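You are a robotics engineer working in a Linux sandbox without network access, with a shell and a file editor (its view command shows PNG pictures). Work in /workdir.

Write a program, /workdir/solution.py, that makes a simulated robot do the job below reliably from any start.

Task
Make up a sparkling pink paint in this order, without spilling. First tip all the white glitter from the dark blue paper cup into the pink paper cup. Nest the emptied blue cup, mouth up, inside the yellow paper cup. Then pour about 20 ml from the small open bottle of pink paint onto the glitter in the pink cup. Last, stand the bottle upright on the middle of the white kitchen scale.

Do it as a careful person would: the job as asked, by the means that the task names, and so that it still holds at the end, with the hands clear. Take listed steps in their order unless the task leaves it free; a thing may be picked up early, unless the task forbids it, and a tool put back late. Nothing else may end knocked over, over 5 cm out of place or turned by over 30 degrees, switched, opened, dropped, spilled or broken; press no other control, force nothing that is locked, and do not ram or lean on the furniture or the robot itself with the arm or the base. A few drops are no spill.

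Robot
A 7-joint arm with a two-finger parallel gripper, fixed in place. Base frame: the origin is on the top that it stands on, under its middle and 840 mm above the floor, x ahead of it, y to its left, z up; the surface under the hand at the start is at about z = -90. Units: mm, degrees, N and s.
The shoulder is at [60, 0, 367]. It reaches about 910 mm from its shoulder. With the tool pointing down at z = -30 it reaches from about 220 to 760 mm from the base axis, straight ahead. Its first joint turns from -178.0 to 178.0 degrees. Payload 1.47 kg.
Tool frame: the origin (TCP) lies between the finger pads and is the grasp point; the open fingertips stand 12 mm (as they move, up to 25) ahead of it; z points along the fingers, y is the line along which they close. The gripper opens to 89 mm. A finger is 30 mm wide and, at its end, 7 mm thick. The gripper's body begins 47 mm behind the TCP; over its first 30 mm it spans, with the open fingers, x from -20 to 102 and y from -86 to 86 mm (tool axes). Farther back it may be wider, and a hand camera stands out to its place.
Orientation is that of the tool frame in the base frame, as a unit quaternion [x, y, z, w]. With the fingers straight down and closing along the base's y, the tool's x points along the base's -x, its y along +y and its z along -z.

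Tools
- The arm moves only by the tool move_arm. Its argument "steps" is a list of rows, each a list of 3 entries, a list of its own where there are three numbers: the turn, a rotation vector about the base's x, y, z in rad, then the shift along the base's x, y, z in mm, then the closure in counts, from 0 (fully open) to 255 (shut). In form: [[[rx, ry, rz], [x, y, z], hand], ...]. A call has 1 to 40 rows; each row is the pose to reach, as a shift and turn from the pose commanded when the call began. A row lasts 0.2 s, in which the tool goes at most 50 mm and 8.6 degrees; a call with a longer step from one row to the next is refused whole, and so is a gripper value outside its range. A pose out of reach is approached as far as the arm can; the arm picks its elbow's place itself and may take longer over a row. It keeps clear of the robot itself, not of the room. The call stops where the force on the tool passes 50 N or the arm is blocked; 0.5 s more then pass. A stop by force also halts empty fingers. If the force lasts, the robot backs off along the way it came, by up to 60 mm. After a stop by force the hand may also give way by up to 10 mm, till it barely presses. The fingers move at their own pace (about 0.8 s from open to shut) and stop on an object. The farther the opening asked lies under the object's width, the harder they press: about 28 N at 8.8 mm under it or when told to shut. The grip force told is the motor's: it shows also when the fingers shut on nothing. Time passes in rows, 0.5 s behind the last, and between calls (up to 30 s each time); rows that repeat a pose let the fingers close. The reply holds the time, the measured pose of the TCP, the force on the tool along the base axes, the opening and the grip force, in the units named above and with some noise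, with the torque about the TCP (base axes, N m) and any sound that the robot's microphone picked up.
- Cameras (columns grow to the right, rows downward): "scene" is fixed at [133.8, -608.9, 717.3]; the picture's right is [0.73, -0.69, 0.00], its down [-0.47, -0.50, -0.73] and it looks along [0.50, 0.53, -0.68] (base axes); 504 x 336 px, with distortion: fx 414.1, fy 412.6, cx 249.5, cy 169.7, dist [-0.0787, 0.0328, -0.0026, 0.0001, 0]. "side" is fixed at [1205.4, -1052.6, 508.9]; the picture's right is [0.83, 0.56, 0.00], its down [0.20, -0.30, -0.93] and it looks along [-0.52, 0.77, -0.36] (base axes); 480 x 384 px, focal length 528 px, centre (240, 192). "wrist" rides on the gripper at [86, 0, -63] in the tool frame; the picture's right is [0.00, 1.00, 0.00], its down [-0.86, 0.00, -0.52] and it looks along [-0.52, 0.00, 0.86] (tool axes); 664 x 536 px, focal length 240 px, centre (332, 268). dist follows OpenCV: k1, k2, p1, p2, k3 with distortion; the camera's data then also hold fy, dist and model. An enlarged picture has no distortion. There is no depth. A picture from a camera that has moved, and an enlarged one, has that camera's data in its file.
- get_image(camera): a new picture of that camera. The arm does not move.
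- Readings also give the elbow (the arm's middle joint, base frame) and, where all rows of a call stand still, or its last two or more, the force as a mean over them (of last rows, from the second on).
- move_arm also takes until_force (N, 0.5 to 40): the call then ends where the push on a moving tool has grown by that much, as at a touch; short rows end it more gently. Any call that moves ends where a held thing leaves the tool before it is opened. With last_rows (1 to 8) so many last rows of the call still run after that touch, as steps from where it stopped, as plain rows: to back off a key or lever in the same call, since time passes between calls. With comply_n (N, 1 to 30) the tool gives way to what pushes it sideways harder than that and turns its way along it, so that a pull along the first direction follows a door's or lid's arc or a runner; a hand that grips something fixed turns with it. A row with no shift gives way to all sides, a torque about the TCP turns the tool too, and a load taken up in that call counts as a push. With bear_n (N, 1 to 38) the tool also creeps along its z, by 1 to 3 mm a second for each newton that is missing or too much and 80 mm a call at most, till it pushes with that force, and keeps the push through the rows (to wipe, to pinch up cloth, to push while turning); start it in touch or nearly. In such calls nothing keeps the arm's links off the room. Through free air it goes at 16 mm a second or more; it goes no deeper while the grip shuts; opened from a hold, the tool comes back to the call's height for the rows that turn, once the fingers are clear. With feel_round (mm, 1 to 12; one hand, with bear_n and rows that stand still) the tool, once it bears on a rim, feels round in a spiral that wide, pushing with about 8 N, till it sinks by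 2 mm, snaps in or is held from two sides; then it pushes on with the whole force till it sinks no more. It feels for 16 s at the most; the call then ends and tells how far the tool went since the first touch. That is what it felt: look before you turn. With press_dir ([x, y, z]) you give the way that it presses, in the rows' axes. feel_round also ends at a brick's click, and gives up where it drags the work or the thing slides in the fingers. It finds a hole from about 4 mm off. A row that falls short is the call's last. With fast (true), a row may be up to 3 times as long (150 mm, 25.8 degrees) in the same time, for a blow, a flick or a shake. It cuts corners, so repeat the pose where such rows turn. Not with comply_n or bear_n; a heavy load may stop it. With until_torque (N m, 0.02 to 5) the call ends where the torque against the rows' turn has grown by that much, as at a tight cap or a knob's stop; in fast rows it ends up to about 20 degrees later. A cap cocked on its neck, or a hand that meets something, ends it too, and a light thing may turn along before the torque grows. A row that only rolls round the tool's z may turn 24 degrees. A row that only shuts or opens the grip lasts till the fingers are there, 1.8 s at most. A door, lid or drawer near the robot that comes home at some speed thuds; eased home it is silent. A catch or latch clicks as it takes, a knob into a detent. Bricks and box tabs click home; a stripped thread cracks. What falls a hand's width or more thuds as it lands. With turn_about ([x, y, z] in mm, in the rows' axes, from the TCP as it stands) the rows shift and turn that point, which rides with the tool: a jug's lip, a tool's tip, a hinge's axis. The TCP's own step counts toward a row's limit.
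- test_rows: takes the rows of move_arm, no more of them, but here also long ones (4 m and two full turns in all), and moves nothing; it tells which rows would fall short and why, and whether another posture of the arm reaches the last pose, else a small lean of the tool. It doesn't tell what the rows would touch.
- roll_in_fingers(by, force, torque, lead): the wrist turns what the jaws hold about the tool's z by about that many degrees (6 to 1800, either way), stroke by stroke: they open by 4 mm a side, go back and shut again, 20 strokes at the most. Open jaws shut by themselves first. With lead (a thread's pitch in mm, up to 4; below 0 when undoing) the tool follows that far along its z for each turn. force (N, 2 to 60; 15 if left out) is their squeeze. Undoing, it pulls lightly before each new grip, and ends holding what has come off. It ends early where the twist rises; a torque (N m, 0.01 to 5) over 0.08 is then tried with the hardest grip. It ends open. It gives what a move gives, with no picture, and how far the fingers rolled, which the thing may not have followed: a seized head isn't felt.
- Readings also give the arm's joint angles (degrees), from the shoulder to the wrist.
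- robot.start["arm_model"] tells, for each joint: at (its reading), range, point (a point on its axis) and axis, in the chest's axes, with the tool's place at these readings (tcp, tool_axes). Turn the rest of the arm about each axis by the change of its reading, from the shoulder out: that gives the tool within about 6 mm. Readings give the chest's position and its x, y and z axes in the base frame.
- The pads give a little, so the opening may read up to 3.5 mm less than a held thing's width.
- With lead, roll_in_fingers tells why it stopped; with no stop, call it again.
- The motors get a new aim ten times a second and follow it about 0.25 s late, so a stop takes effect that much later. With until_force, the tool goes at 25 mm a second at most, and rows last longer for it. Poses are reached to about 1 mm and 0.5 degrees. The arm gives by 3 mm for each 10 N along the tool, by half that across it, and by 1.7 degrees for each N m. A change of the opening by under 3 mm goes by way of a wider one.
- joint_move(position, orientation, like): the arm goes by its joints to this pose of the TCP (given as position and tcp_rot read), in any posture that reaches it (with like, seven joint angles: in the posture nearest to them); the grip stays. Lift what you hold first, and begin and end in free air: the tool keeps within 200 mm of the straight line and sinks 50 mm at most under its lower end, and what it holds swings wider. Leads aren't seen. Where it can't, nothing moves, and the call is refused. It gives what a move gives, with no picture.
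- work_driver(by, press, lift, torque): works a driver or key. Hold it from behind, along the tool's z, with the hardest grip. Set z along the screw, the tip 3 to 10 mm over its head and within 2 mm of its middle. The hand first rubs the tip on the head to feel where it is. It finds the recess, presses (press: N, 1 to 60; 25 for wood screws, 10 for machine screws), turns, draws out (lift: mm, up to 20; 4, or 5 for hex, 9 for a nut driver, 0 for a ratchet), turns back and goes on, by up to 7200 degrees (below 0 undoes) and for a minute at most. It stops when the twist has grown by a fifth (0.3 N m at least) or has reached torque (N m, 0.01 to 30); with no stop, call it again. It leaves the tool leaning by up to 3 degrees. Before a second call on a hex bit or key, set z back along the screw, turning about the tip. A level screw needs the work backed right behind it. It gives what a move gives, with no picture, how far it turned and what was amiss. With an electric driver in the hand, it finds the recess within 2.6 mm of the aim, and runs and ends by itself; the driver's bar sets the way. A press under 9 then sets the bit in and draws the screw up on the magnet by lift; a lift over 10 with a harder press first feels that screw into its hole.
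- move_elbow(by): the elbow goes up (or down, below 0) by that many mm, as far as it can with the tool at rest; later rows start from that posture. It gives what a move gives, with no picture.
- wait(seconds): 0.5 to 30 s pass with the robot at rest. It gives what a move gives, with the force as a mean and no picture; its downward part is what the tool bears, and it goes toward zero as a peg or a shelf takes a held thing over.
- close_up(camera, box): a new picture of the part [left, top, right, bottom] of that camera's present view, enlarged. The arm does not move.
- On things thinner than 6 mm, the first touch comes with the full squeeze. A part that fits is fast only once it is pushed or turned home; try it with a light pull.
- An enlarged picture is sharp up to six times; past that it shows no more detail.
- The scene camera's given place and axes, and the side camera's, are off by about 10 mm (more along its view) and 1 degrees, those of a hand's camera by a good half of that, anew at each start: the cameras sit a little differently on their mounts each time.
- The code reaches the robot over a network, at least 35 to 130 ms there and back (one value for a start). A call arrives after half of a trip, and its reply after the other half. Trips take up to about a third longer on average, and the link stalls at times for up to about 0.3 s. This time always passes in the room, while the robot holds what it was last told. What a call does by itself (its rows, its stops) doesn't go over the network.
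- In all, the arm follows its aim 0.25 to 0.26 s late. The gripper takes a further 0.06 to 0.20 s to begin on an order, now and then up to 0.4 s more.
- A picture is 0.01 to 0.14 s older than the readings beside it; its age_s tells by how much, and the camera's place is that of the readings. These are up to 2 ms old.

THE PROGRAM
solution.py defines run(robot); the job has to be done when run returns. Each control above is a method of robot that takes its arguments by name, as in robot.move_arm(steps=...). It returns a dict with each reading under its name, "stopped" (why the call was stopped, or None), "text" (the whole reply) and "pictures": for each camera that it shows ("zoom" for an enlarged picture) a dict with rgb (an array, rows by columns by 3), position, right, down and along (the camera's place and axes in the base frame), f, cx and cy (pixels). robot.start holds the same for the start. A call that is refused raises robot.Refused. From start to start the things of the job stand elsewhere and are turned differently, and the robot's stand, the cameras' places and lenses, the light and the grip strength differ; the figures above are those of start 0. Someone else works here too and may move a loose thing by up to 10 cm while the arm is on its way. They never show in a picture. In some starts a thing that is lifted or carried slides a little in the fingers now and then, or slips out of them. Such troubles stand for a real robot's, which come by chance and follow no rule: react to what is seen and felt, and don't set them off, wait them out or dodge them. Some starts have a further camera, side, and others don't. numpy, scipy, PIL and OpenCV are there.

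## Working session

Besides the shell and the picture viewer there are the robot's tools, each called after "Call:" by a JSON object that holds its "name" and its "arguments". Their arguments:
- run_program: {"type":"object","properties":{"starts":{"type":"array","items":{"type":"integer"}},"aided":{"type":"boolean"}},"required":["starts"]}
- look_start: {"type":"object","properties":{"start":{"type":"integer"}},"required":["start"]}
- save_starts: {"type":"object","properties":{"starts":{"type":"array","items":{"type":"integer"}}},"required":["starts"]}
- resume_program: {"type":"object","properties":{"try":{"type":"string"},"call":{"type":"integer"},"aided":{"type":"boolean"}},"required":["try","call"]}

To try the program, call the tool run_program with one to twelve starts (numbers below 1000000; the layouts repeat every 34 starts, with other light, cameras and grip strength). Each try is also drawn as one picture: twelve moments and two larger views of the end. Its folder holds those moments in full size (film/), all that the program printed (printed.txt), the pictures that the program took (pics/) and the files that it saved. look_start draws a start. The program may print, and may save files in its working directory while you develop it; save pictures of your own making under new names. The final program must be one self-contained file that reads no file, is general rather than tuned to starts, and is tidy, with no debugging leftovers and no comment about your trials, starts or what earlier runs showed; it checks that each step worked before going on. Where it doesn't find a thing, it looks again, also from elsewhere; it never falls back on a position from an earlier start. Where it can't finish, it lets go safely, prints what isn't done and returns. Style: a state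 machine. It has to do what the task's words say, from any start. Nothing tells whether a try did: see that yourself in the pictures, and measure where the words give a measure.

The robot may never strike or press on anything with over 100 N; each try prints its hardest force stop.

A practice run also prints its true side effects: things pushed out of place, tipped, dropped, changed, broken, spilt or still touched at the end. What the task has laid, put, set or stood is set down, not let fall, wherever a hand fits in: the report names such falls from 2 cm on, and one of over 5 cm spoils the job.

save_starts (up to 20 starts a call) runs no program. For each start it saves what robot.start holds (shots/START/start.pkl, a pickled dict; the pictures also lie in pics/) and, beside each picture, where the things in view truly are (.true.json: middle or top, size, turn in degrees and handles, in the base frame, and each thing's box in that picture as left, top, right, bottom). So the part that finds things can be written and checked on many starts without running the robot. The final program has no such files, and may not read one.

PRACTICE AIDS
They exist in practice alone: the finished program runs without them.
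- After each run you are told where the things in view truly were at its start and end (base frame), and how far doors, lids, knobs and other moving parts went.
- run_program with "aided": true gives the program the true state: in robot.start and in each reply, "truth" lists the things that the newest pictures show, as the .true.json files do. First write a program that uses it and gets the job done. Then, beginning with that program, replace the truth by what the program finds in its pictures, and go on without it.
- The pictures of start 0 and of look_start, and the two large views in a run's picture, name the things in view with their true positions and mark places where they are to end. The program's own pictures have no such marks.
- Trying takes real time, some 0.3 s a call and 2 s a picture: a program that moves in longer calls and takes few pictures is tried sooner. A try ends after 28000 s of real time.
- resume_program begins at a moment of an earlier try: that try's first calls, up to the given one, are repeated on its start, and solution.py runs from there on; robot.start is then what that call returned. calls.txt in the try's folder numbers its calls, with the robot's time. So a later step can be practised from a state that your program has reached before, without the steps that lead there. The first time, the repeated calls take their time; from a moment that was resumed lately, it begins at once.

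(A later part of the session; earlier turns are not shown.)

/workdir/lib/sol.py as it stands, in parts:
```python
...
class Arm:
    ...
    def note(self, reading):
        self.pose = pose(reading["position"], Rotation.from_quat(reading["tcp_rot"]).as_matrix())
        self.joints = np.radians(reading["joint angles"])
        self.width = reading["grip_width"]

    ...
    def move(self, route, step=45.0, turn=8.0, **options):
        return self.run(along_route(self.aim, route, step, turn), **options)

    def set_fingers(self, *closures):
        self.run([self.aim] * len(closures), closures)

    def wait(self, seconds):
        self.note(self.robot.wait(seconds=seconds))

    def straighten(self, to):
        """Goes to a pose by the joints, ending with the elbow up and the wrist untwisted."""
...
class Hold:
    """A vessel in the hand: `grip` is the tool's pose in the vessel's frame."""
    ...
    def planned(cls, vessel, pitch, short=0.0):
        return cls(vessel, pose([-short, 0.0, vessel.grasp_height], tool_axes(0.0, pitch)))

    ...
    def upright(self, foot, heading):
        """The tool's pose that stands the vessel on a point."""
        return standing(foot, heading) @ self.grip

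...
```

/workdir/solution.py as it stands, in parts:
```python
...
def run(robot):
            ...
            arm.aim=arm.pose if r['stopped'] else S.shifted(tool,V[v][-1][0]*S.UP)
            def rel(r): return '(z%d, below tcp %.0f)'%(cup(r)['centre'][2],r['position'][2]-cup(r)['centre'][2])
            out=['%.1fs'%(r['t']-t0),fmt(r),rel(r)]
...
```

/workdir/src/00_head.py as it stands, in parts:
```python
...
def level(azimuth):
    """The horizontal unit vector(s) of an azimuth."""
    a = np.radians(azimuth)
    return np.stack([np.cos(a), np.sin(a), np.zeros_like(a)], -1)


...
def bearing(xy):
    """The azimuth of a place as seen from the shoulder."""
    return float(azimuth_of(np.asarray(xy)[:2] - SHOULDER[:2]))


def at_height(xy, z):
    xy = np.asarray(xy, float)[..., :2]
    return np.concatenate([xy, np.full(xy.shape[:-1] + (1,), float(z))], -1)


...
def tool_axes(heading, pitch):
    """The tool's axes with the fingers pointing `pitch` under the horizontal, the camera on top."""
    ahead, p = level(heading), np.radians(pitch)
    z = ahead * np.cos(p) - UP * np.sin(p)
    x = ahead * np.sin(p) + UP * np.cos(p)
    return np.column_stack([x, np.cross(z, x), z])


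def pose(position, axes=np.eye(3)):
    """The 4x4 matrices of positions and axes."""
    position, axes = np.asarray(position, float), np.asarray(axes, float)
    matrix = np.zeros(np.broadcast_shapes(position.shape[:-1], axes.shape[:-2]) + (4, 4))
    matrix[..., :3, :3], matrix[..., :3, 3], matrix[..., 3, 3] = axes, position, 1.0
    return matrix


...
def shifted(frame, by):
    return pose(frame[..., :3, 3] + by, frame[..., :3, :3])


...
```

```bash
cd /workdir && cat runs/015_start*/log.txt | sed 's/below tcp //g' | sort -s -k1,1 | cut -c1-100
```

```text
A 0 2.2s 57.5/0.6 (z-47, 28) 0.9s 52.8/3.0 (z-48, 29)
A 0 2.1s 57.1/0.8 (z-48, 28) 1.4s 53.3/2.6 (z-49, 29)
A 0 2.1s 55.4/1.2 (z-48, 28) 1.0s 52.9/2.5 (z-49, 29)
A 0 2.1s 57.2/0.3 (z-46, 26) 2.0s 54.5/5.0 STOP (z-54, 34)
A 0 2.2s 56.8/0.4 (z-47, 28) 1.0s 52.8/2.8 (z-48, 29)
A 1 2.2s 56.7/0.2 (z-54, 35) 1.0s 52.7/0.0 (z-54, 35)
A 1 1.8s 56.8/0.8 STOP (z-54, 33)
A 1 2.1s 55.6/0.6 (z-48, 28) 1.2s 48.5/14.1 (z-50, 30)
A 1 1.8s 57.6/0.8 STOP (z-54, 31)
A 1 1.9s 57.7/0.7 STOP (z-54, 32)
A 2 2.1s 57.1/1.0 (z-48, 29) 1.0s 52.2/3.3 (z-48, 29)
A 2 2.2s 57.4/0.7 (z-46, 27) 1.0s 52.2/3.6 (z-47, 28)
A 2 2.2s 57.0/0.6 (z-48, 28) 1.0s 53.2/2.4 (z-49, 29)
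A 2 1.9s 56.9/0.8 STOP (z-54, 32)
A 2 2.1s 56.9/0.6 (z-47, 28) 1.0s 52.9/2.4 (z-48, 29)
A 0 2.3s 57.2/0.5 (z-47, 28) 1.2s 53.7/2.5 (z-48, 28)
A 0 2.3s 57.4/0.6 (z-46, 27) 1.0s 53.0/3.0 (z-46, 27)
A 0 2.3s 56.5/0.9 (z-47, 27) 1.0s 53.5/2.5 (z-48, 28)
A 0 2.3s 56.8/0.9 (z-48, 28) 1.0s 53.9/2.1 (z-48, 28)
A 0 2.3s 57.5/0.8 (z-47, 28) 1.0s 53.2/2.9 (z-48, 28)
A 1 2.2s 56.8/0.0 (z-54, 35) 1.6s 52.9/0.0 (z-54, 35)
A 1 2.2s 56.8/0.7 (z-48, 28) 1.1s 53.4/2.4 (z-49, 29)
A 1 2.2s 57.1/0.3 (z-47, 28) 1.2s 52.9/2.6 (z-48, 29)
A 1 2.2s 55.3/1.0 (z-47, 28) 1.4s 53.3/1.3 (z-48, 29)
A 1 1.8s 57.8/0.7 STOP (z-54, 32)
A 2 2.3s 57.2/0.9 (z-48, 29) 1.0s 53.0/2.7 (z-48, 30)
A 2 2.3s 57.0/1.3 (z-49, 29) 1.0s 53.5/1.9 (z-50, 30)
A 2 2.2s 57.0/0.7 (z-47, 28) 1.2s 53.0/2.3 (z-48, 29)
A 2 2.3s 57.0/1.1 (z-48, 28) 1.0s 53.5/2.2 (z-48, 28)
A 2 2.2s 56.5/0.6 (z-48, 28) 1.1s 53.4/3.3 (z-49, 29)
B 0 2.2s 58.1/4.4 STOP (z-54, 36)
B 0 1.8s 57.3/0.5 (z-47, 28) 1.5s 52.8/2.2 (z-48, 29)
B 0 1.8s 56.9/0.6 (z-45, 27) 0.9s 53.1/2.7 (z-46, 28)
B 0 2.0s 57.5/0.7 STOP (z-54, 34)
B 0 1.8s 57.4/1.2 (z-45, 27) 1.1s 52.4/2.9 (z-46, 28)
B 1 2.6s 56.9/1.2 STOP (z-54, 36)
B 1 1.7s 57.4/0.8 (z-48, 30) 2.0s 54.7/5.5 STOP (z-54, 36)
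B 1 2.2s 57.3/0.7 STOP (z-54, 36)
B 1 1.7s 56.8/0.3 (z-47, 30) 1.0s 52.9/2.8 (z-49, 31)
B 1 1.8s 57.0/0.7 (z-46, 28) 1.1s 52.9/2.2 (z-47, 29)
B 2 2.2s 57.9/0.6 STOP (z-54, 36)
B 2 2.2s 57.7/0.9 STOP (z-54, 36)
B 2 1.7s 57.0/0.5 (z-46, 28) 1.0s 53.1/2.7 (z-47, 29)
B 2 1.8s 57.3/1.2 (z-46, 28) 0.9s 53.3/2.7 (z-47, 29)
B 2 1.8s 56.8/0.7 (z-46, 27) 1.0s 52.9/3.2 (z-47, 28)
B 0 2.6s 57.7/4.1 STOP (z-54, 35)
B 0 1.9s 57.3/0.1 (z-47, 28) 1.2s 53.1/2.7 (z-47, 28)
B 0 1.8s 56.6/0.6 (z-48, 29) 1.1s 53.7/2.2 (z-48, 29)
B 0 1.9s 56.8/0.6 (z-46, 28) 1.0s 53.7/2.1 (z-46, 28)
B 0 1.9s 57.3/0.8 (z-45, 27) 1.0s 53.4/2.5 (z-46, 28)
B 1 1.8s 57.3/0.9 (z-47, 28) 1.1s 53.2/2.1 (z-48, 29)
B 1 1.8s 56.6/0.8 (z-47, 29) 1.1s 54.0/1.9 (z-48, 30)
B 1 1.9s 57.1/0.1 (z-47, 29) 1.0s 53.5/2.1 (z-48, 30)
B 1 1.8s 57.1/0.8 (z-47, 28) 1.0s 52.7/2.2 (z-49, 30)
B 1 1.8s 56.4/0.5 (z-47, 29) 1.1s 53.4/1.7 (z-48, 30)
B 2 1.8s 57.1/0.5 (z-47, 29) 1.0s 53.1/3.0 (z-48, 30)
B 2 1.9s 57.1/0.4 (z-47, 28) 1.0s 53.7/1.9 (z-48, 29)
B 2 1.9s 57.1/0.4 (z-46, 29) 1.0s 53.1/2.9 (z-47, 30)
B 2 2.4s 57.9/1.6 STOP (z-54, 36)
B 2 1.8s 56.9/0.9 (z-48, 30) 1.1s 53.2/3.2 (z-49, 30)
C 0 2.2s 58.6/0.7 STOP (z-54, 36)
C 0 1.4s 58.2/1.2 (z-47, 29) 1.5s 65.7/0.2 (z-54, 36)
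C 0 1.4s 58.6/0.4 (z-47, 28) 0.9s 51.4/15.5 (z-49, 30)
C 0 1.4s 58.3/0.1 (z-54, 36) 1.8s 52.1/0.1 (z-54, 36)
C 0 1.4s 57.8/0.0 (z-54, 35) 0.9s 53.2/2.7 (z-54, 36)
C 1 1.5s 59.2/0.5 (z-47, 28) 1.8s 55.5/1.0 (z-54, 36)
C 1 1.5s 58.8/0.0 (z-47, 29) 2.0s 54.3/4.5 STOP (z-54, 36)
C 1 1.5s 58.9/0.2 (z-46, 27) 1.6s 66.6/0.1 (z-54, 34)
C 1 1.4s 58.5/0.0 (z-47, 30) 0.9s 52.7/3.3 (z-49, 31)
C 1 1.4s 58.2/0.2 (z-48, 30) 0.9s 53.0/2.8 (z-50, 32)
C 2 1.4s 58.8/0.6 (z-47, 29) 1.8s 66.4/0.4 (z-54, 36)
C 2 1.5s 58.9/0.5 (z-47, 29) 2.0s 55.6/4.7 STOP (z-54, 36)
C 2 1.4s 58.0/0.4 (z-48, 30) 1.5s 55.9/0.0 (z-54, 36)
C 2 1.8s 58.7/1.0 (z-53, 35) 1.5s 52.9/0.0 (z-54, 36)
C 2 1.9s 58.3/0.1 (z-54, 36) 2.2s 55.1/6.1 STOP (z-54, 36)
C 0 1.5s 58.4/0.5 (z-46, 28) 1.0s 53.6/3.1 (z-47, 29)
C 0 1.5s 58.3/1.0 (z-46, 28) 1.0s 53.2/3.3 (z-47, 29)
C 0 1.4s 58.7/0.1 (z-47, 28) 1.6s 53.7/1.4 (z-49, 30)
C 0 1.8s 58.8/0.7 (z-46, 28) 1.1s 53.6/3.1 (z-48, 30)
C 0 1.4s 58.0/0.2 (z-47, 28) 1.1s 53.4/3.1 (z-49, 31)
C 1 1.4s 58.2/0.9 (z-47, 28) 1.1s 53.1/1.7 (z-49, 30)
C 1 1.4s 58.3/0.5 (z-47, 28) 1.1s 53.5/2.4 (z-49, 30)
C 1 1.6s 59.3/0.5 (z-47, 29) 1.7s 53.4/0.1 (z-54, 36)
C 1 1.9s 58.8/0.0 (z-54, 36) 1.2s 53.8/2.4 (z-54, 36)
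C 1 1.4s 58.2/0.6 (z-48, 29) 1.1s 53.4/2.2 (z-48, 30)
C 2 1.5s 58.5/0.0 (z-48, 30) 1.0s 53.5/3.3 (z-49, 31)
C 2 1.6s 58.9/1.4 (z-47, 29) 1.3s 53.5/1.4 (z-48, 30)
C 2 1.5s 57.9/0.6 (z-47, 28) 1.2s 53.2/2.5 (z-48, 30)
C 2 1.4s 58.3/0.2 (z-47, 29) 1.1s 53.7/3.2 (z-48, 30)
C 2 1.4s 57.9/0.3 (z-47, 29) 1.1s 53.2/2.8 (z-49, 31)
D 0 1.6s 54.6/1.9 (z-45, 28) 0.7s 54.6/1.2 (z-45, 28)
D 0 1.6s 54.6/1.8 (z-45, 28) 0.7s 54.6/1.6 (z-46, 28)
D 0 2.1s 53.8/3.1 (z-46, 28) 0.7s 55.7/3.5 STOP (z-54, 36)
D 0 1.5s 54.5/0.7 (z-45, 29) 0.8s 54.5/0.9 (z-46, 30)
D 0 1.5s 54.3/0.9 (z-44, 27) 0.8s 54.3/1.3 (z-44, 27)
D 1 2.1s 65.5/0.0 (z-54, 38) 0.7s 54.2/2.7 STOP (z-54, 38)
D 1 1.6s 53.9/2.2 (z-46, 29) 0.8s 53.9/1.0 (z-46, 28)
D 1 1.6s 54.4/1.0 (z-44, 27) 0.9s 54.4/1.3 (z-44, 27)
D 1 2.6s 56.1/4.0 STOP (z-54, 37)
D 1 2.4s 55.9/3.7 STOP (z-54, 37)
D 2 2.3s 55.5/4.8 STOP (z-54, 37)
D 2 1.5s 54.7/1.3 (z-46, 30) 0.8s 54.7/1.2 (z-47, 31)
D 2 1.5s 54.5/1.4 (z-45, 29) 0.8s 54.5/1.4 (z-45, 28)
D 2 1.6s 54.8/1.1 (z-44, 27) 0.7s 54.8/1.2 (z-45, 28)
D 2 1.6s 54.3/1.0 (z-44, 27) 0.8s 54.3/0.6 (z-45, 28)
D 0 1.7s 54.8/1.8 (z-43, 26) 0.8s 54.8/1.6 (z-43, 26)
D 0 1.7s 54.8/1.7 (z-43, 27) 0.8s 54.8/1.3 (z-43, 27)
D 0 1.6s 54.7/1.7 (z-43, 26) 1.6s 54.7/1.3 (z-45, 27)
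D 0 1.7s 54.9/1.3 (z-47, 29) 0.8s 54.9/1.6 (z-46, 28)
D 0 1.7s 54.1/1.3 (z-46, 29) 0.8s 54.1/1.1 (z-46, 29)
D 1 1.7s 54.9/1.3 (z-45, 28) 0.8s 54.9/1.6 (z-45, 28)
D 1 1.6s 54.8/1.4 (z-46, 29) 0.8s 54.8/1.5 (z-46, 29)
D 1 1.6s 54.9/0.8 (z-49, 31) 1.4s 54.1/0.8 (z-50, 32)
D 1 2.2s 54.4/1.6 (z-45, 28) 0.8s 54.4/1.0 (z-45, 28)
D 1 1.7s 54.4/0.5 (z-45, 28) 0.8s 54.4/1.3 (z-45, 29)
D 2 1.7s 54.8/2.0 (z-45, 28) 0.8s 54.8/1.4 (z-45, 28)
D 2 1.6s 54.7/1.4 (z-46, 29) 0.9s 54.7/1.2 (z-46, 29)
D 2 1.8s 54.1/1.4 (z-47, 29) 0.8s 54.1/1.5 (z-47, 29)
D 2 1.6s 54.6/1.4 (z-45, 28) 0.9s 54.6/1.4 (z-45, 28)
D 2 1.6s 54.4/1.0 (z-46, 29) 0.9s 54.4/1.9 (z-46, 29)
```

View /workdir/runs/015_start6/film.png

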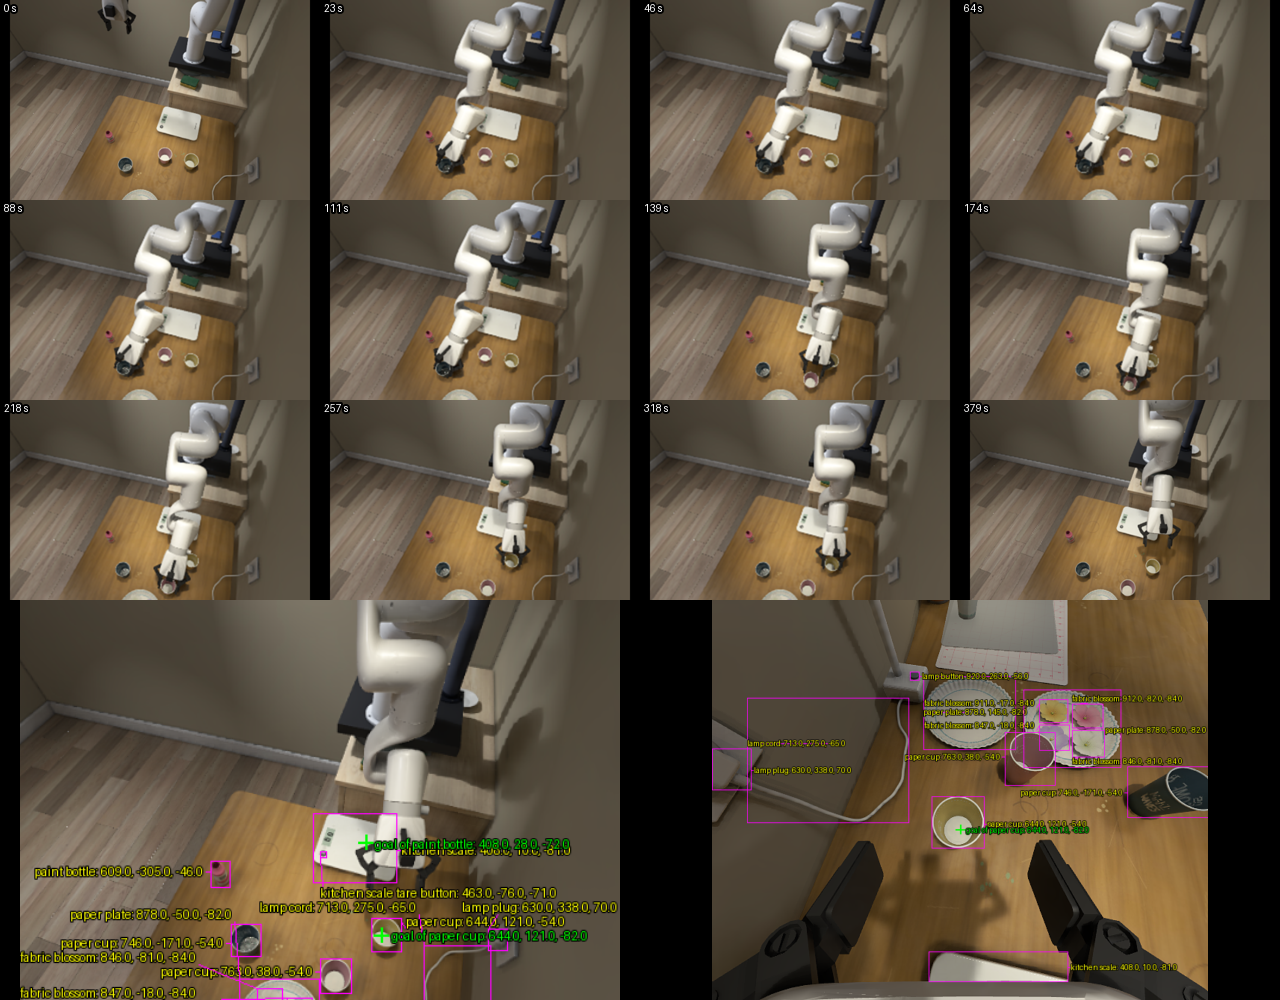

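```bash
cd /workdir && sed -n 98,116p runs/015_start6/calls.txt | cut -c1-220; sed -n 19,26p runs/015_start6/log.txt; sed -n 19,26p runs/015_start74/log.txt
```

```text
98 123.7 s move_arm
99 124.5 s move_arm
100 125.8 s move_arm
101 127.0 s move_arm
102 128.5 s move_arm
103 131.6 s move_arm
104 132.7 s wait
105 134.0 s move_arm
106 135.0 s wait
107 137.2 s move_arm
108 138.2 s move_arm
109 139.3 s move_arm
110 140.2 s move_arm
111 141.3 s wait
112 143.9 s move_arm
113 145.1 s move_arm
114 146.0 s move_arm
115 147.1 s wait
116 148.6 s move_arm
C 0 1.4s 57.8/0.0 (z-54, below tcp 35) 0.9s 53.2/2.7 (z-54, below tcp 36)
D 0 1.5s 54.3/0.9 (z-44, below tcp 27) 0.8s 54.3/1.3 (z-44, below tcp 27)
A 1 2.2s 56.7/0.2 (z-54, below tcp 35) 1.0s 52.7/0.0 (z-54, below tcp 35)
B 1 2.6s 56.9/1.2 STOP (z-54, below tcp 36)
C 1 1.5s 59.2/0.5 (z-47, below tcp 28) 1.8s 55.5/1.0 (z-54, below tcp 36)
D 1 2.1s 65.5/0.0 (z-54, below tcp 38) 0.7s 54.2/2.7 STOP (z-54, below tcp 38)
A 1 1.8s 56.8/0.8 STOP (z-54, below tcp 33)
B 1 1.7s 57.4/0.8 (z-48, below tcp 30) 2.0s 54.7/5.5 STOP (z-54, below tcp 36)
C 0 1.4s 58.0/0.2 (z-47, below tcp 28) 1.1s 53.4/3.1 (z-49, below tcp 31)
D 0 1.7s 54.1/1.3 (z-46, below tcp 29) 0.8s 54.1/1.1 (z-46, below tcp 29)
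A 1 2.2s 56.8/0.0 (z-54, below tcp 35) 1.6s 52.9/0.0 (z-54, below tcp 35)
B 1 1.8s 57.3/0.9 (z-47, below tcp 28) 1.1s 53.2/2.1 (z-48, below tcp 29)
C 1 1.4s 58.2/0.9 (z-47, below tcp 28) 1.1s 53.1/1.7 (z-49, below tcp 30)
D 1 1.7s 54.9/1.3 (z-45, below tcp 28) 0.8s 54.9/1.6 (z-45, below tcp 28)
A 1 2.2s 56.8/0.7 (z-48, below tcp 28) 1.1s 53.4/2.4 (z-49, below tcp 29)
B 1 1.8s 56.6/0.8 (z-47, below tcp 29) 1.1s 54.0/1.9 (z-48, below tcp 30)
```

```bash
cd /workdir && cp solution.py tools/exp_grip3.py && cat > solution.py <<'EOF'
def run(robot):
    s=robot.start
    print(s['t'],s['position'],s['grip_width'],[t['centre'] for t in s['truth'] if t['name']=='paper cup'])
    for k in range(3):
        s=robot.wait(seconds=1); print(s['t'],s['position'],[t['centre'] for t in s['truth'] if t['name']=='paper cup'])
    print(robot.test_rows(steps=[[[0,0,0],[0,0,0],0]]).keys())
    print(robot.get_image(camera='wrist').keys())
EOF
```

```text
(no output)
```

Call:
{"name": "resume_program", "arguments": {"try": "015_start6", "call": 103, "aided": true}}

```text
start 6: the program ran to its end; ended at 136 s after 5 calls; force stops 0; side effects: none; picture: runs/016_start6/film.png
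truly, at the start (base frame, mm): paper cup middle [723.0, -168.0, -54.0], turned -56.0 degrees; paper cup middle [626.0, -12.0, -54.0], turned 163.0 degrees; paper cup middle [620.0, 110.0, -54.0], turned -134.0 degrees; paint bottle middle [609.0, -305.0, -46.0], turned 27.0 degrees; kitchen scale pan top [408.0, 28.0, -72.0], turned 0.0 degrees
truly, at the end (base frame, mm): paper cup middle [746.0, -171.0, -54.0], turned -48.0 degrees; paper cup middle [689.0, 42.0, -54.0], turned 162.0 degrees; paper cup middle [620.0, 110.0, -54.0], turned -134.0 degrees; paint bottle middle [609.0, -305.0, -46.0], turned 27.0 degrees; kitchen scale pan top [408.0, 28.0, -72.0], turned 0.0 degrees; kitchen scale tare button middle [463.0, -76.0, -71.0], slid to -0.0 (shut 0.0, open 2.0); kitchen scale middle [408.0, 10.0, -81.0], turned 0.0 degrees; fabric blossom middle [847.0, -18.0, -84.0], turned 50.0 degrees; fabric blossom middle [846.0, -81.0, -84.0], turned 0.0 degrees; paper plate middle [878.0, -50.0, -82.0], turned 0.0 degrees; fabric blossom middle [911.0, -17.0, -84.0], turned 75.0 degrees; fabric blossom middle [912.0, -82.0, -84.0], turned 25.0 degrees; lamp cord middle [713.0, 275.0, -65.0]; paper plate middle [878.0, 145.0, -82.0], turned 0.0 degrees; lamp plug middle [630.0, 338.0, 70.0], turned 0.0 degrees; lamp button middle [920.0, 263.0, -56.0], slid to -0.0 (shut 0.0, open 3.0)
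truly, parts that move: kitchen scale tare button slides from 0 (shut) to 2 (open) mm: -0 at the start, -0 to -0 on the way, -0 at the end; lamp button slides from 0 (shut) to 3 (open) mm: -0 at the start, -0 to -0 on the way, -0 at the end
131.6 [625.6, -10.8, -26.4] 89.0 [[746.0, -171.0, -54.0], [689.0, 42.0, -54.0], [620.0, 110.0, -54.0]]
133.2 [625.3, -10.7, -26.0] [[746.0, -171.0, -54.0], [689.0, 42.0, -54.0], [620.0, 110.0, -54.0]]
134.7 [625.3, -10.7, -26.0] [[746.0, -171.0, -54.0], [689.0, 42.0, -54.0], [620.0, 110.0, -54.0]]
136.3 [625.3, -10.7, -26.0] [[746.0, -171.0, -54.0], [689.0, 42.0, -54.0], [620.0, 110.0, -54.0]]
dict_keys(['stopped', 'text', 'every row is in reach', 'truth', 'pictures'])
dict_keys(['stopped', 'text', 'taken', 'truth', 'pictures'])
```

```bash
cd /workdir && cat > solution.py <<'EOF'
import sys; sys.path.insert(0,'/workdir/lib')
import numpy as np, sol as S
def run(robot):
    arm=S.Arm(robot); f=open('log.txt','w')
    T=robot.start['truth']; cups=[t['centre'] for t in T if t['name']=='paper cup']
    az=S.bearing(cups[0])
    arm.straighten(S.pose(S.at_height(S.SHOULDER+560*S.level(az),200),S.tool_axes(az,45)))
    def fmt(r): return f"{r['grip_width']}/{r['grasp_force']}"+(' HEARD '+r['heard'] if 'heard' in r else '')+(' STOP' if r['stopped'] else '')
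    def cup(r,ci): return [t for t in r['truth'] if t['name']=='paper cup'][ci]
    for ci in (0,1,2):
        r=robot.wait(seconds=0.5)
        for k in range(3):
            c=cup(r,ci)['centre']; az=S.bearing(c); hold=S.Hold.planned(S.CUP,40,0)
            tool=hold.upright(S.at_height(c,-90),az)
            arm.move([S.shifted(tool@S.pose([0,0,-70]),80*S.UP),tool@S.pose([0,0,-70]),tool],step=30)
            r=robot.wait(seconds=0.5)
            if cup(r,ci)['centre']==c: break
        for count in range(112,165,4):
            arm.set_fingers(40)
            tool=hold.upright(S.at_height(cup(r,ci)['centre'],-90),az); arm.move([tool]); t0=robot.wait(seconds=0.5)['t']
            r=robot.move_arm(steps=[[[0,0,0],[0,0,0],count]]); out=['%.1fs'%(r['t']-t0),fmt(r)]
            for k in range(3): r=robot.wait(seconds=0.5); out.append(fmt(r))
            print(ci,count,*out,file=f,flush=True)
            if 'HEARD' in ' '.join(out): break
        arm.set_fingers(0)
        arm.move([tool@S.pose([0,0,-70]),S.shifted(tool@S.pose([0,0,-70]),80*S.UP)])
EOF
```

```text
(no output)
```

Call:
{"name": "run_program", "arguments": {"starts": [6,40], "aided": true}}

```text
start 6: the program ran to its end; ended at 180 s after 163 calls; force stops 0; side effects: blue cup broken; mix cup broken; spare cup broken; picture: runs/017_start6/film.png
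truly, at the start (base frame, mm): paper cup middle [723.0, -168.0, -54.0], turned -56.0 degrees; paper cup middle [626.0, -12.0, -54.0], turned 163.0 degrees; paper cup middle [620.0, 110.0, -54.0], turned -134.0 degrees; paint bottle middle [609.0, -305.0, -46.0], turned 27.0 degrees; kitchen scale pan top [408.0, 28.0, -72.0], turned 0.0 degrees
truly, at the end (base frame, mm): paper cup middle [731.0, -171.0, -54.0], turned -54.0 degrees; paper cup middle [633.0, -12.0, -54.0], turned 167.0 degrees; paper cup middle [626.0, 114.0, -54.0], turned -135.0 degrees; paint bottle middle [609.0, -305.0, -46.0], turned 27.0 degrees; kitchen scale pan top [408.0, 28.0, -72.0], turned 0.0 degrees; lamp plug middle [630.0, 338.0, 70.0], turned 0.0 degrees; kitchen scale middle [408.0, 10.0, -81.0], turned 0.0 degrees; kitchen scale tare button middle [463.0, -76.0, -71.0], slid to -0.0 (shut 0.0, open 2.0); lamp cord middle [713.0, 275.0, -65.0]; fabric blossom middle [847.0, -18.0, -84.0], turned 50.0 degrees; paper plate middle [878.0, 145.0, -82.0], turned 0.0 degrees; fabric blossom middle [846.0, -81.0, -84.0], turned 0.0 degrees; paper plate middle [878.0, -50.0, -82.0], turned 0.0 degrees; fabric blossom middle [911.0, -17.0, -84.0], turned 75.0 degrees; sponge middle [180.0, 10.0, 16.0]; lamp button middle [920.0, 263.0, -56.0], slid to -0.0 (shut 0.0, open 3.0)
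truly, parts that move: kitchen scale tare button slides from 0 (shut) to 2 (open) mm: -0 at the start, -0 to -0 on the way, -0 at the end; lamp button slides from 0 (shut) to 3 (open) mm: -0 at the start, -0 to -0 on the way, -0 at the end

start 40: the program ran to its end; ended at 204 s after 170 calls; force stops 0; side effects: blue cup broken; mix cup broken; spare cup broken; picture: runs/017_start40/film.png
truly, at the start (base frame, mm): paper cup middle [723.0, -168.0, -54.0], turned -56.0 degrees; paper cup middle [626.0, -12.0, -54.0], turned 163.0 degrees; paper cup middle [620.0, 110.0, -54.0], turned -134.0 degrees; paint bottle middle [609.0, -305.0, -46.0], turned 27.0 degrees; kitchen scale pan top [408.0, 28.0, -72.0], turned 0.0 degrees; sponge middle [180.0, 10.0, 16.0]; kitchen scale middle [408.0, 10.0, -81.0], turned 0.0 degrees; kitchen scale tare button middle [463.0, -76.0, -71.0], slid to -0.0 (shut 0.0, open 2.0)
truly, at the end (base frame, mm): paper cup middle [731.0, -172.0, -54.0], turned -55.0 degrees; paper cup middle [633.0, -9.0, -54.0], turned 167.0 degrees; paper cup middle [628.0, 117.0, -54.0], turned -135.0 degrees; paint bottle middle [609.0, -305.0, -46.0], turned 27.0 degrees; kitchen scale pan top [408.0, 28.0, -72.0], turned 0.0 degrees; lamp plug middle [630.0, 338.0, 70.0], turned 0.0 degrees; kitchen scale middle [408.0, 10.0, -81.0], turned 0.0 degrees; kitchen scale tare button middle [463.0, -76.0, -71.0], slid to -0.0 (shut 0.0, open 2.0); lamp cord middle [713.0, 275.0, -65.0]; fabric blossom middle [847.0, -18.0, -84.0], turned 50.0 degrees; paper plate middle [878.0, 145.0, -82.0], turned 0.0 degrees; fabric blossom middle [846.0, -81.0, -84.0], turned 0.0 degrees; paper plate middle [878.0, -50.0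, -82.0], turned 0.0 degrees; fabric blossom middle [911.0, -17.0, -84.0], turned 75.0 degrees; lamp button middle [920.0, 263.0, -56.0], slid to -0.0 (shut 0.0, open 3.0); sponge middle [180.0, 10.0, 16.0]
truly, parts that move: kitchen scale tare button slides from 0 (shut) to 2 (open) mm: -0 at the start, -0 to -0 on the way, -0 at the end; lamp button slides from 0 (shut) to 3 (open) mm: -0 at the start, -0 to -0 on the way, -0 at the end
```

```bash
cd /workdir && cat runs/017_start*/log.txt
```

```text
0 112 1.2s 52.2/5.2 52.2/4.1 52.2/4.6 52.2/4.0
0 116 1.3s 50.8/5.8 50.8/4.8 50.8/4.4 50.8/4.7
0 120 1.2s 50.2/7.8 49.5/5.7 49.5/5.9 49.5/5.7
0 124 1.4s 49.3/9.2 48.3/6.5 48.3/6.3 48.3/6.2
0 128 1.3s 48.3/9.4 47.2/6.5 47.2/6.8 47.2/6.9
0 132 1.2s 47.1/9.4 46.6/6.9 46.6/7.1 46.6/7.5
0 136 1.2s 45.6/9.6 45.3/7.6 HEARD crack 45.3/7.2 45.3/7.3
1 112 1.2s 51.5/4.4 51.5/3.6 51.5/3.9 51.5/4.0
1 116 1.2s 50.4/5.6 50.4/4.4 50.4/4.9 50.4/4.9
1 120 1.4s 49.5/5.7 49.5/5.5 49.5/5.7 49.5/5.8
1 124 1.3s 48.9/7.3 48.9/6.1 48.9/6.4 48.9/5.4
1 128 1.4s 47.7/8.2 47.3/6.7 47.3/6.4 47.3/6.2
1 132 1.2s 46.5/9.5 46.2/7.6 46.2/7.5 46.2/7.5
1 136 1.4s 44.9/8.9 HEARD crack 44.9/7.7 44.9/8.1 44.9/8.3
2 112 1.4s 51.7/4.1 51.3/3.4 51.3/3.3 51.3/3.2
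2 116 1.3s 50.2/5.5 50.2/4.8 50.2/4.2 50.2/4.5
2 120 1.2s 49.7/7.2 49.2/6.0 49.2/5.4 49.2/5.5
2 124 1.6s 48.8/7.0 48.4/6.6 48.4/6.2 48.4/6.1
2 128 1.3s 47.7/9.2 47.6/7.6 47.6/7.5 47.6/6.9
2 132 1.3s 46.3/9.5 46.2/7.7 46.2/7.6 46.2/7.9
2 136 1.2s 45.5/11.1 45.1/7.9 45.1/8.4 45.1/8.7
2 140 1.2s 44.6/11.0 43.5/8.9 HEARD crack 43.5/9.0 43.5/9.5
0 112 1.2s 52.1/4.8 51.5/4.0 51.7/4.4 51.7/4.0
0 116 1.2s 50.7/6.1 50.7/4.8 50.7/4.9 50.7/4.8
0 120 1.1s 49.9/7.5 49.7/5.6 49.7/6.1 49.7/5.7
0 124 1.2s 49.3/7.7 47.6/7.0 47.6/6.7 47.6/6.5
0 128 1.1s 47.6/8.2 47.1/6.9 47.1/6.5 47.1/6.6
0 132 1.1s 47.0/10.7 45.7/7.4 45.7/7.0 45.7/7.6
0 136 1.2s 45.9/10.3 44.3/7.7 HEARD crack 44.3/8.2 44.3/7.5
1 112 1.2s 51.6/4.3 51.6/3.5 51.6/4.0 51.6/4.0
1 116 1.1s 50.9/5.4 50.9/4.7 50.9/4.6 50.9/4.9
1 120 1.2s 49.6/5.7 49.6/5.8 49.6/5.5 49.6/4.9
1 124 1.1s 48.8/7.5 48.0/7.1 48.0/6.4 48.0/6.7
1 128 1.2s 46.9/7.2 46.9/6.8 46.9/7.0 46.9/6.9
1 132 1.1s 46.4/9.5 45.6/7.5 45.6/7.1 45.6/7.6
1 136 1.2s 45.3/8.7 44.2/8.1 HEARD crack 44.2/8.2 44.2/8.0
2 112 1.2s 51.9/4.9 51.9/3.7 51.9/2.9 51.9/3.8
2 116 1.2s 50.4/6.1 49.8/4.3 49.8/4.8 49.8/4.2
2 120 1.2s 49.6/7.1 49.1/5.6 49.1/5.3 49.1/5.7
2 124 1.2s 48.8/8.1 47.9/7.3 47.9/7.6 47.9/7.6
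2 128 2.0s 47.2/7.8 47.2/7.5 47.2/7.6 46.4/7.6
2 132 1.3s 46.4/9.8 45.9/8.1 45.9/8.2 45.9/8.5
2 136 1.4s 45.2/12.4 44.1/8.6 HEARD crack 44.1/8.8 44.1/8.9
```

```bash
cd /workdir && cat > solution.py <<'EOF'
import sys; sys.path.insert(0,'/workdir/lib')
import numpy as np, sol as S
def run(robot):
    arm=S.Arm(robot); f=open('log.txt','w')
    T=robot.start['truth']; cups=[t['centre'] for t in T if t['name']=='paper cup']
    az=S.bearing(cups[0])
    arm.straighten(S.pose(S.at_height(S.SHOULDER+560*S.level(az),200),S.tool_axes(az,45)))
    def fmt(r): return f"{r['grip_width']}/{r['grasp_force']}"+(' HEARD '+r['heard'] if 'heard' in r else '')+(' STOP' if r['stopped'] else '')
    def cup(r,ci): return [t for t in r['truth'] if t['name']=='paper cup'][ci]
    for ci in (0,1,2):
        r=robot.wait(seconds=0.5)
        for k in range(3):
            c=cup(r,ci)['centre']; az=S.bearing(c); hold=S.Hold.planned(S.CUP,(32,40,48)[ci],0)
            tool=hold.upright(S.at_height(c,-90),az)
            arm.move([S.shifted(tool@S.pose([0,0,-70]),80*S.UP),tool@S.pose([0,0,-70]),tool],step=30)
            r=robot.wait(seconds=0.5)
            if cup(r,ci)['centre']==c: break
            print('moved',c,cup(r,ci)['centre'],file=f)
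        for rep in range(14):
            count=119
            tool=hold.upright(S.at_height(cup(r,ci)['centre'],-90),az); arm.move([tool]); t0=robot.wait(seconds=0.5)['t']
            r=robot.move_arm(steps=[[[0,0,0],[0,0,0],count]]); out=['%.1f'%(r['t']-t0),fmt(r)]; t0=r['t']
            r=robot.move_arm(steps=[[[0,0,0],[0,0,z],count] for z in (4,8)]); out+=['%.1f'%(r['t']-t0),fmt(r)]
            r=robot.wait(seconds=25 if rep==0 else 1.5); out.append(fmt(r))
            print(ci,*out,cup(r,ci)['centre'][2],file=f,flush=True)
            r=robot.move_arm(steps=[[[0,0,0],[0,0,-7],count],[[0,0,0],[0,0,-7],0]]); arm.note(r); arm.aim=arm.pose if r['stopped'] else S.shifted(arm.aim,1*S.UP)
        arm.move([tool@S.pose([0,0,-70]),S.shifted(tool@S.pose([0,0,-70]),80*S.UP)])
EOF
```

```text
(no output)
```

Call:
{"name": "run_program", "arguments": {"starts": [6,74,108], "aided": true}}

```text
start 6: the program ran to its end; ended at 416 s after 265 calls; force stops 0; side effects: none; picture: runs/018_start6/film.png
truly, at the start (base frame, mm): paper cup middle [723.0, -168.0, -54.0], turned -56.0 degrees; paper cup middle [626.0, -12.0, -54.0], turned 163.0 degrees; paper cup middle [620.0, 110.0, -54.0], turned -134.0 degrees; paint bottle middle [609.0, -305.0, -46.0], turned 27.0 degrees; kitchen scale pan top [408.0, 28.0, -72.0], turned 0.0 degrees
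truly, at the end (base frame, mm): paper cup middle [735.0, -178.0, -54.0], turned -48.0 degrees; paper cup middle [628.0, -9.0, -54.0], turned 168.0 degrees; paper cup middle [621.0, 110.0, -54.0], turned -135.0 degrees; paint bottle middle [609.0, -305.0, -46.0], turned 27.0 degrees; kitchen scale pan top [408.0, 28.0, -72.0], turned 0.0 degrees; lamp plug middle [630.0, 338.0, 70.0], turned 0.0 degrees; kitchen scale middle [408.0, 10.0, -81.0], turned 0.0 degrees; kitchen scale tare button middle [463.0, -76.0, -71.0], slid to -0.0 (shut 0.0, open 2.0); lamp cord middle [713.0, 275.0, -65.0]; fabric blossom middle [847.0, -18.0, -84.0], turned 50.0 degrees; paper plate middle [878.0, 145.0, -82.0], turned 0.0 degrees; fabric blossom middle [846.0, -81.0, -84.0], turned 0.0 degrees; paper plate middle [878.0, -50.0, -82.0], turned 0.0 degrees; fabric blossom middle [911.0, -17.0, -84.0], turned 75.0 degrees; sponge middle [180.0, 10.0, 16.0]; lamp button middle [920.0, 263.0, -56.0], slid to -0.0 (shut 0.0, open 3.0)
truly, parts that move: kitchen scale tare button slides from 0 (shut) to 2 (open) mm: -0 at the start, -0 to -0 on the way, -0 at the end; lamp button slides from 0 (shut) to 3 (open) mm: -0 at the start, -0 to -0 on the way, -0 at the end

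start 74: the program ran to its end; ended at 440 s after 265 calls; force stops 0; side effects: none; picture: runs/018_start74/film.png
truly, at the start (base frame, mm): paper cup middle [723.0, -168.0, -54.0], turned -56.0 degrees; paper cup middle [626.0, -12.0, -54.0], turned 163.0 degrees; paper cup middle [620.0, 110.0, -54.0], turned -134.0 degrees; paint bottle middle [609.0, -305.0, -46.0], turned 27.0 degrees; kitchen scale pan top [408.0, 28.0, -72.0], turned 0.0 degrees; kitchen scale tare button middle [463.0, -76.0, -71.0], slid to -0.0 (shut 0.0, open 2.0); kitchen scale middle [408.0, 10.0, -81.0], turned 0.0 degrees; sponge middle [180.0, 10.0, 16.0]
truly, at the end (base frame, mm): paper cup middle [733.0, -175.0, -54.0], turned -48.0 degrees; paper cup middle [629.0, -4.0, -54.0], turned 168.0 degrees; paper cup middle [619.0, 120.0, -54.0], turned -135.0 degrees; paint bottle middle [609.0, -305.0, -46.0], turned 27.0 degrees; kitchen scale pan top [408.0, 28.0, -72.0], turned 0.0 degrees; lamp plug middle [630.0, 338.0, 70.0], turned 0.0 degrees; kitchen scale middle [408.0, 10.0, -81.0], turned 0.0 degrees; lamp cord middle [713.0, 275.0, -65.0]; kitchen scale tare button middle [463.0, -76.0, -71.0], slid to -0.0 (shut 0.0, open 2.0); fabric blossom middle [847.0, -18.0, -84.0], turned 50.0 degrees; paper plate middle [878.0, 145.0, -82.0], turned 0.0 degrees; fabric blossom middle [846.0, -81.0, -84.0], turned 0.0 degrees; paper plate middle [878.0, -50.0, -82.0], turned 0.0 degrees; fabric blossom middle [911.0, -17.0, -84.0], turned 75.0 degrees; lamp button middle [920.0, 263.0, -56.0], slid to -0.0 (shut 0.0, open 3.0); sponge middle [180.0, 10.0, 16.0]
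truly, parts that move: kitchen scale tare button slides from 0 (shut) to 2 (open) mm: -0 at the start, -0 to -0 on the way, -0 at the end; lamp button slides from 0 (shut) to 3 (open) mm: -0 at the start, -0 to -0 on the way, -0 at the end

start 108: the program ran to its end; ended at 423 s after 267 calls; force stops 0; side effects: mix cup was pushed out of place; picture: runs/018_start108/film.png
truly, at the start (base frame, mm): paper cup middle [723.0, -168.0, -54.0], turned -56.0 degrees; paper cup middle [626.0, -12.0, -54.0], turned 163.0 degrees; paper cup middle [620.0, 110.0, -54.0], turned -134.0 degrees; paint bottle middle [609.0, -305.0, -46.0], turned 27.0 degrees; kitchen scale pan top [408.0, 28.0, -72.0], turned 0.0 degrees; sponge middle [180.0, 10.0, 16.0]
truly, at the end (base frame, mm): paper cup middle [743.0, -170.0, -54.0], turned -48.0 degrees; paper cup middle [667.0, -98.0, -54.0], turned 167.0 degrees; paper cup middle [622.0, 118.0, -54.0], turned -135.0 degrees; paint bottle middle [609.0, -305.0, -46.0], turned 27.0 degrees; kitchen scale pan top [408.0, 28.0, -72.0], turned 0.0 degrees; lamp plug middle [630.0, 338.0, 70.0], turned 0.0 degrees; kitchen scale middle [408.0, 10.0, -81.0], turned 0.0 degrees; lamp cord middle [713.0, 275.0, -65.0]; kitchen scale tare button middle [463.0, -76.0, -71.0], slid to -0.0 (shut 0.0, open 2.0); fabric blossom middle [847.0, -18.0, -84.0], turned 50.0 degrees; paper plate middle [878.0, 145.0, -82.0], turned 0.0 degrees; fabric blossom middle [846.0, -81.0, -84.0], turned 0.0 degrees; paper plate middle [878.0, -50.0, -82.0], turned 0.0 degrees; fabric blossom middle [911.0, -17.0, -84.0], turned 75.0 degrees; lamp button middle [920.0, 263.0, -56.0], slid to -0.0 (shut 0.0, open 3.0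); sponge middle [180.0, 10.0, 16.0]
truly, parts that move: kitchen scale tare button slides from 0 (shut) to 2 (open) mm: -0 at the start, -0 to -0 on the way, -0 at the end; lamp button slides from 0 (shut) to 3 (open) mm: -0 at the start, -0 to -0 on the way, -0 at the end
```

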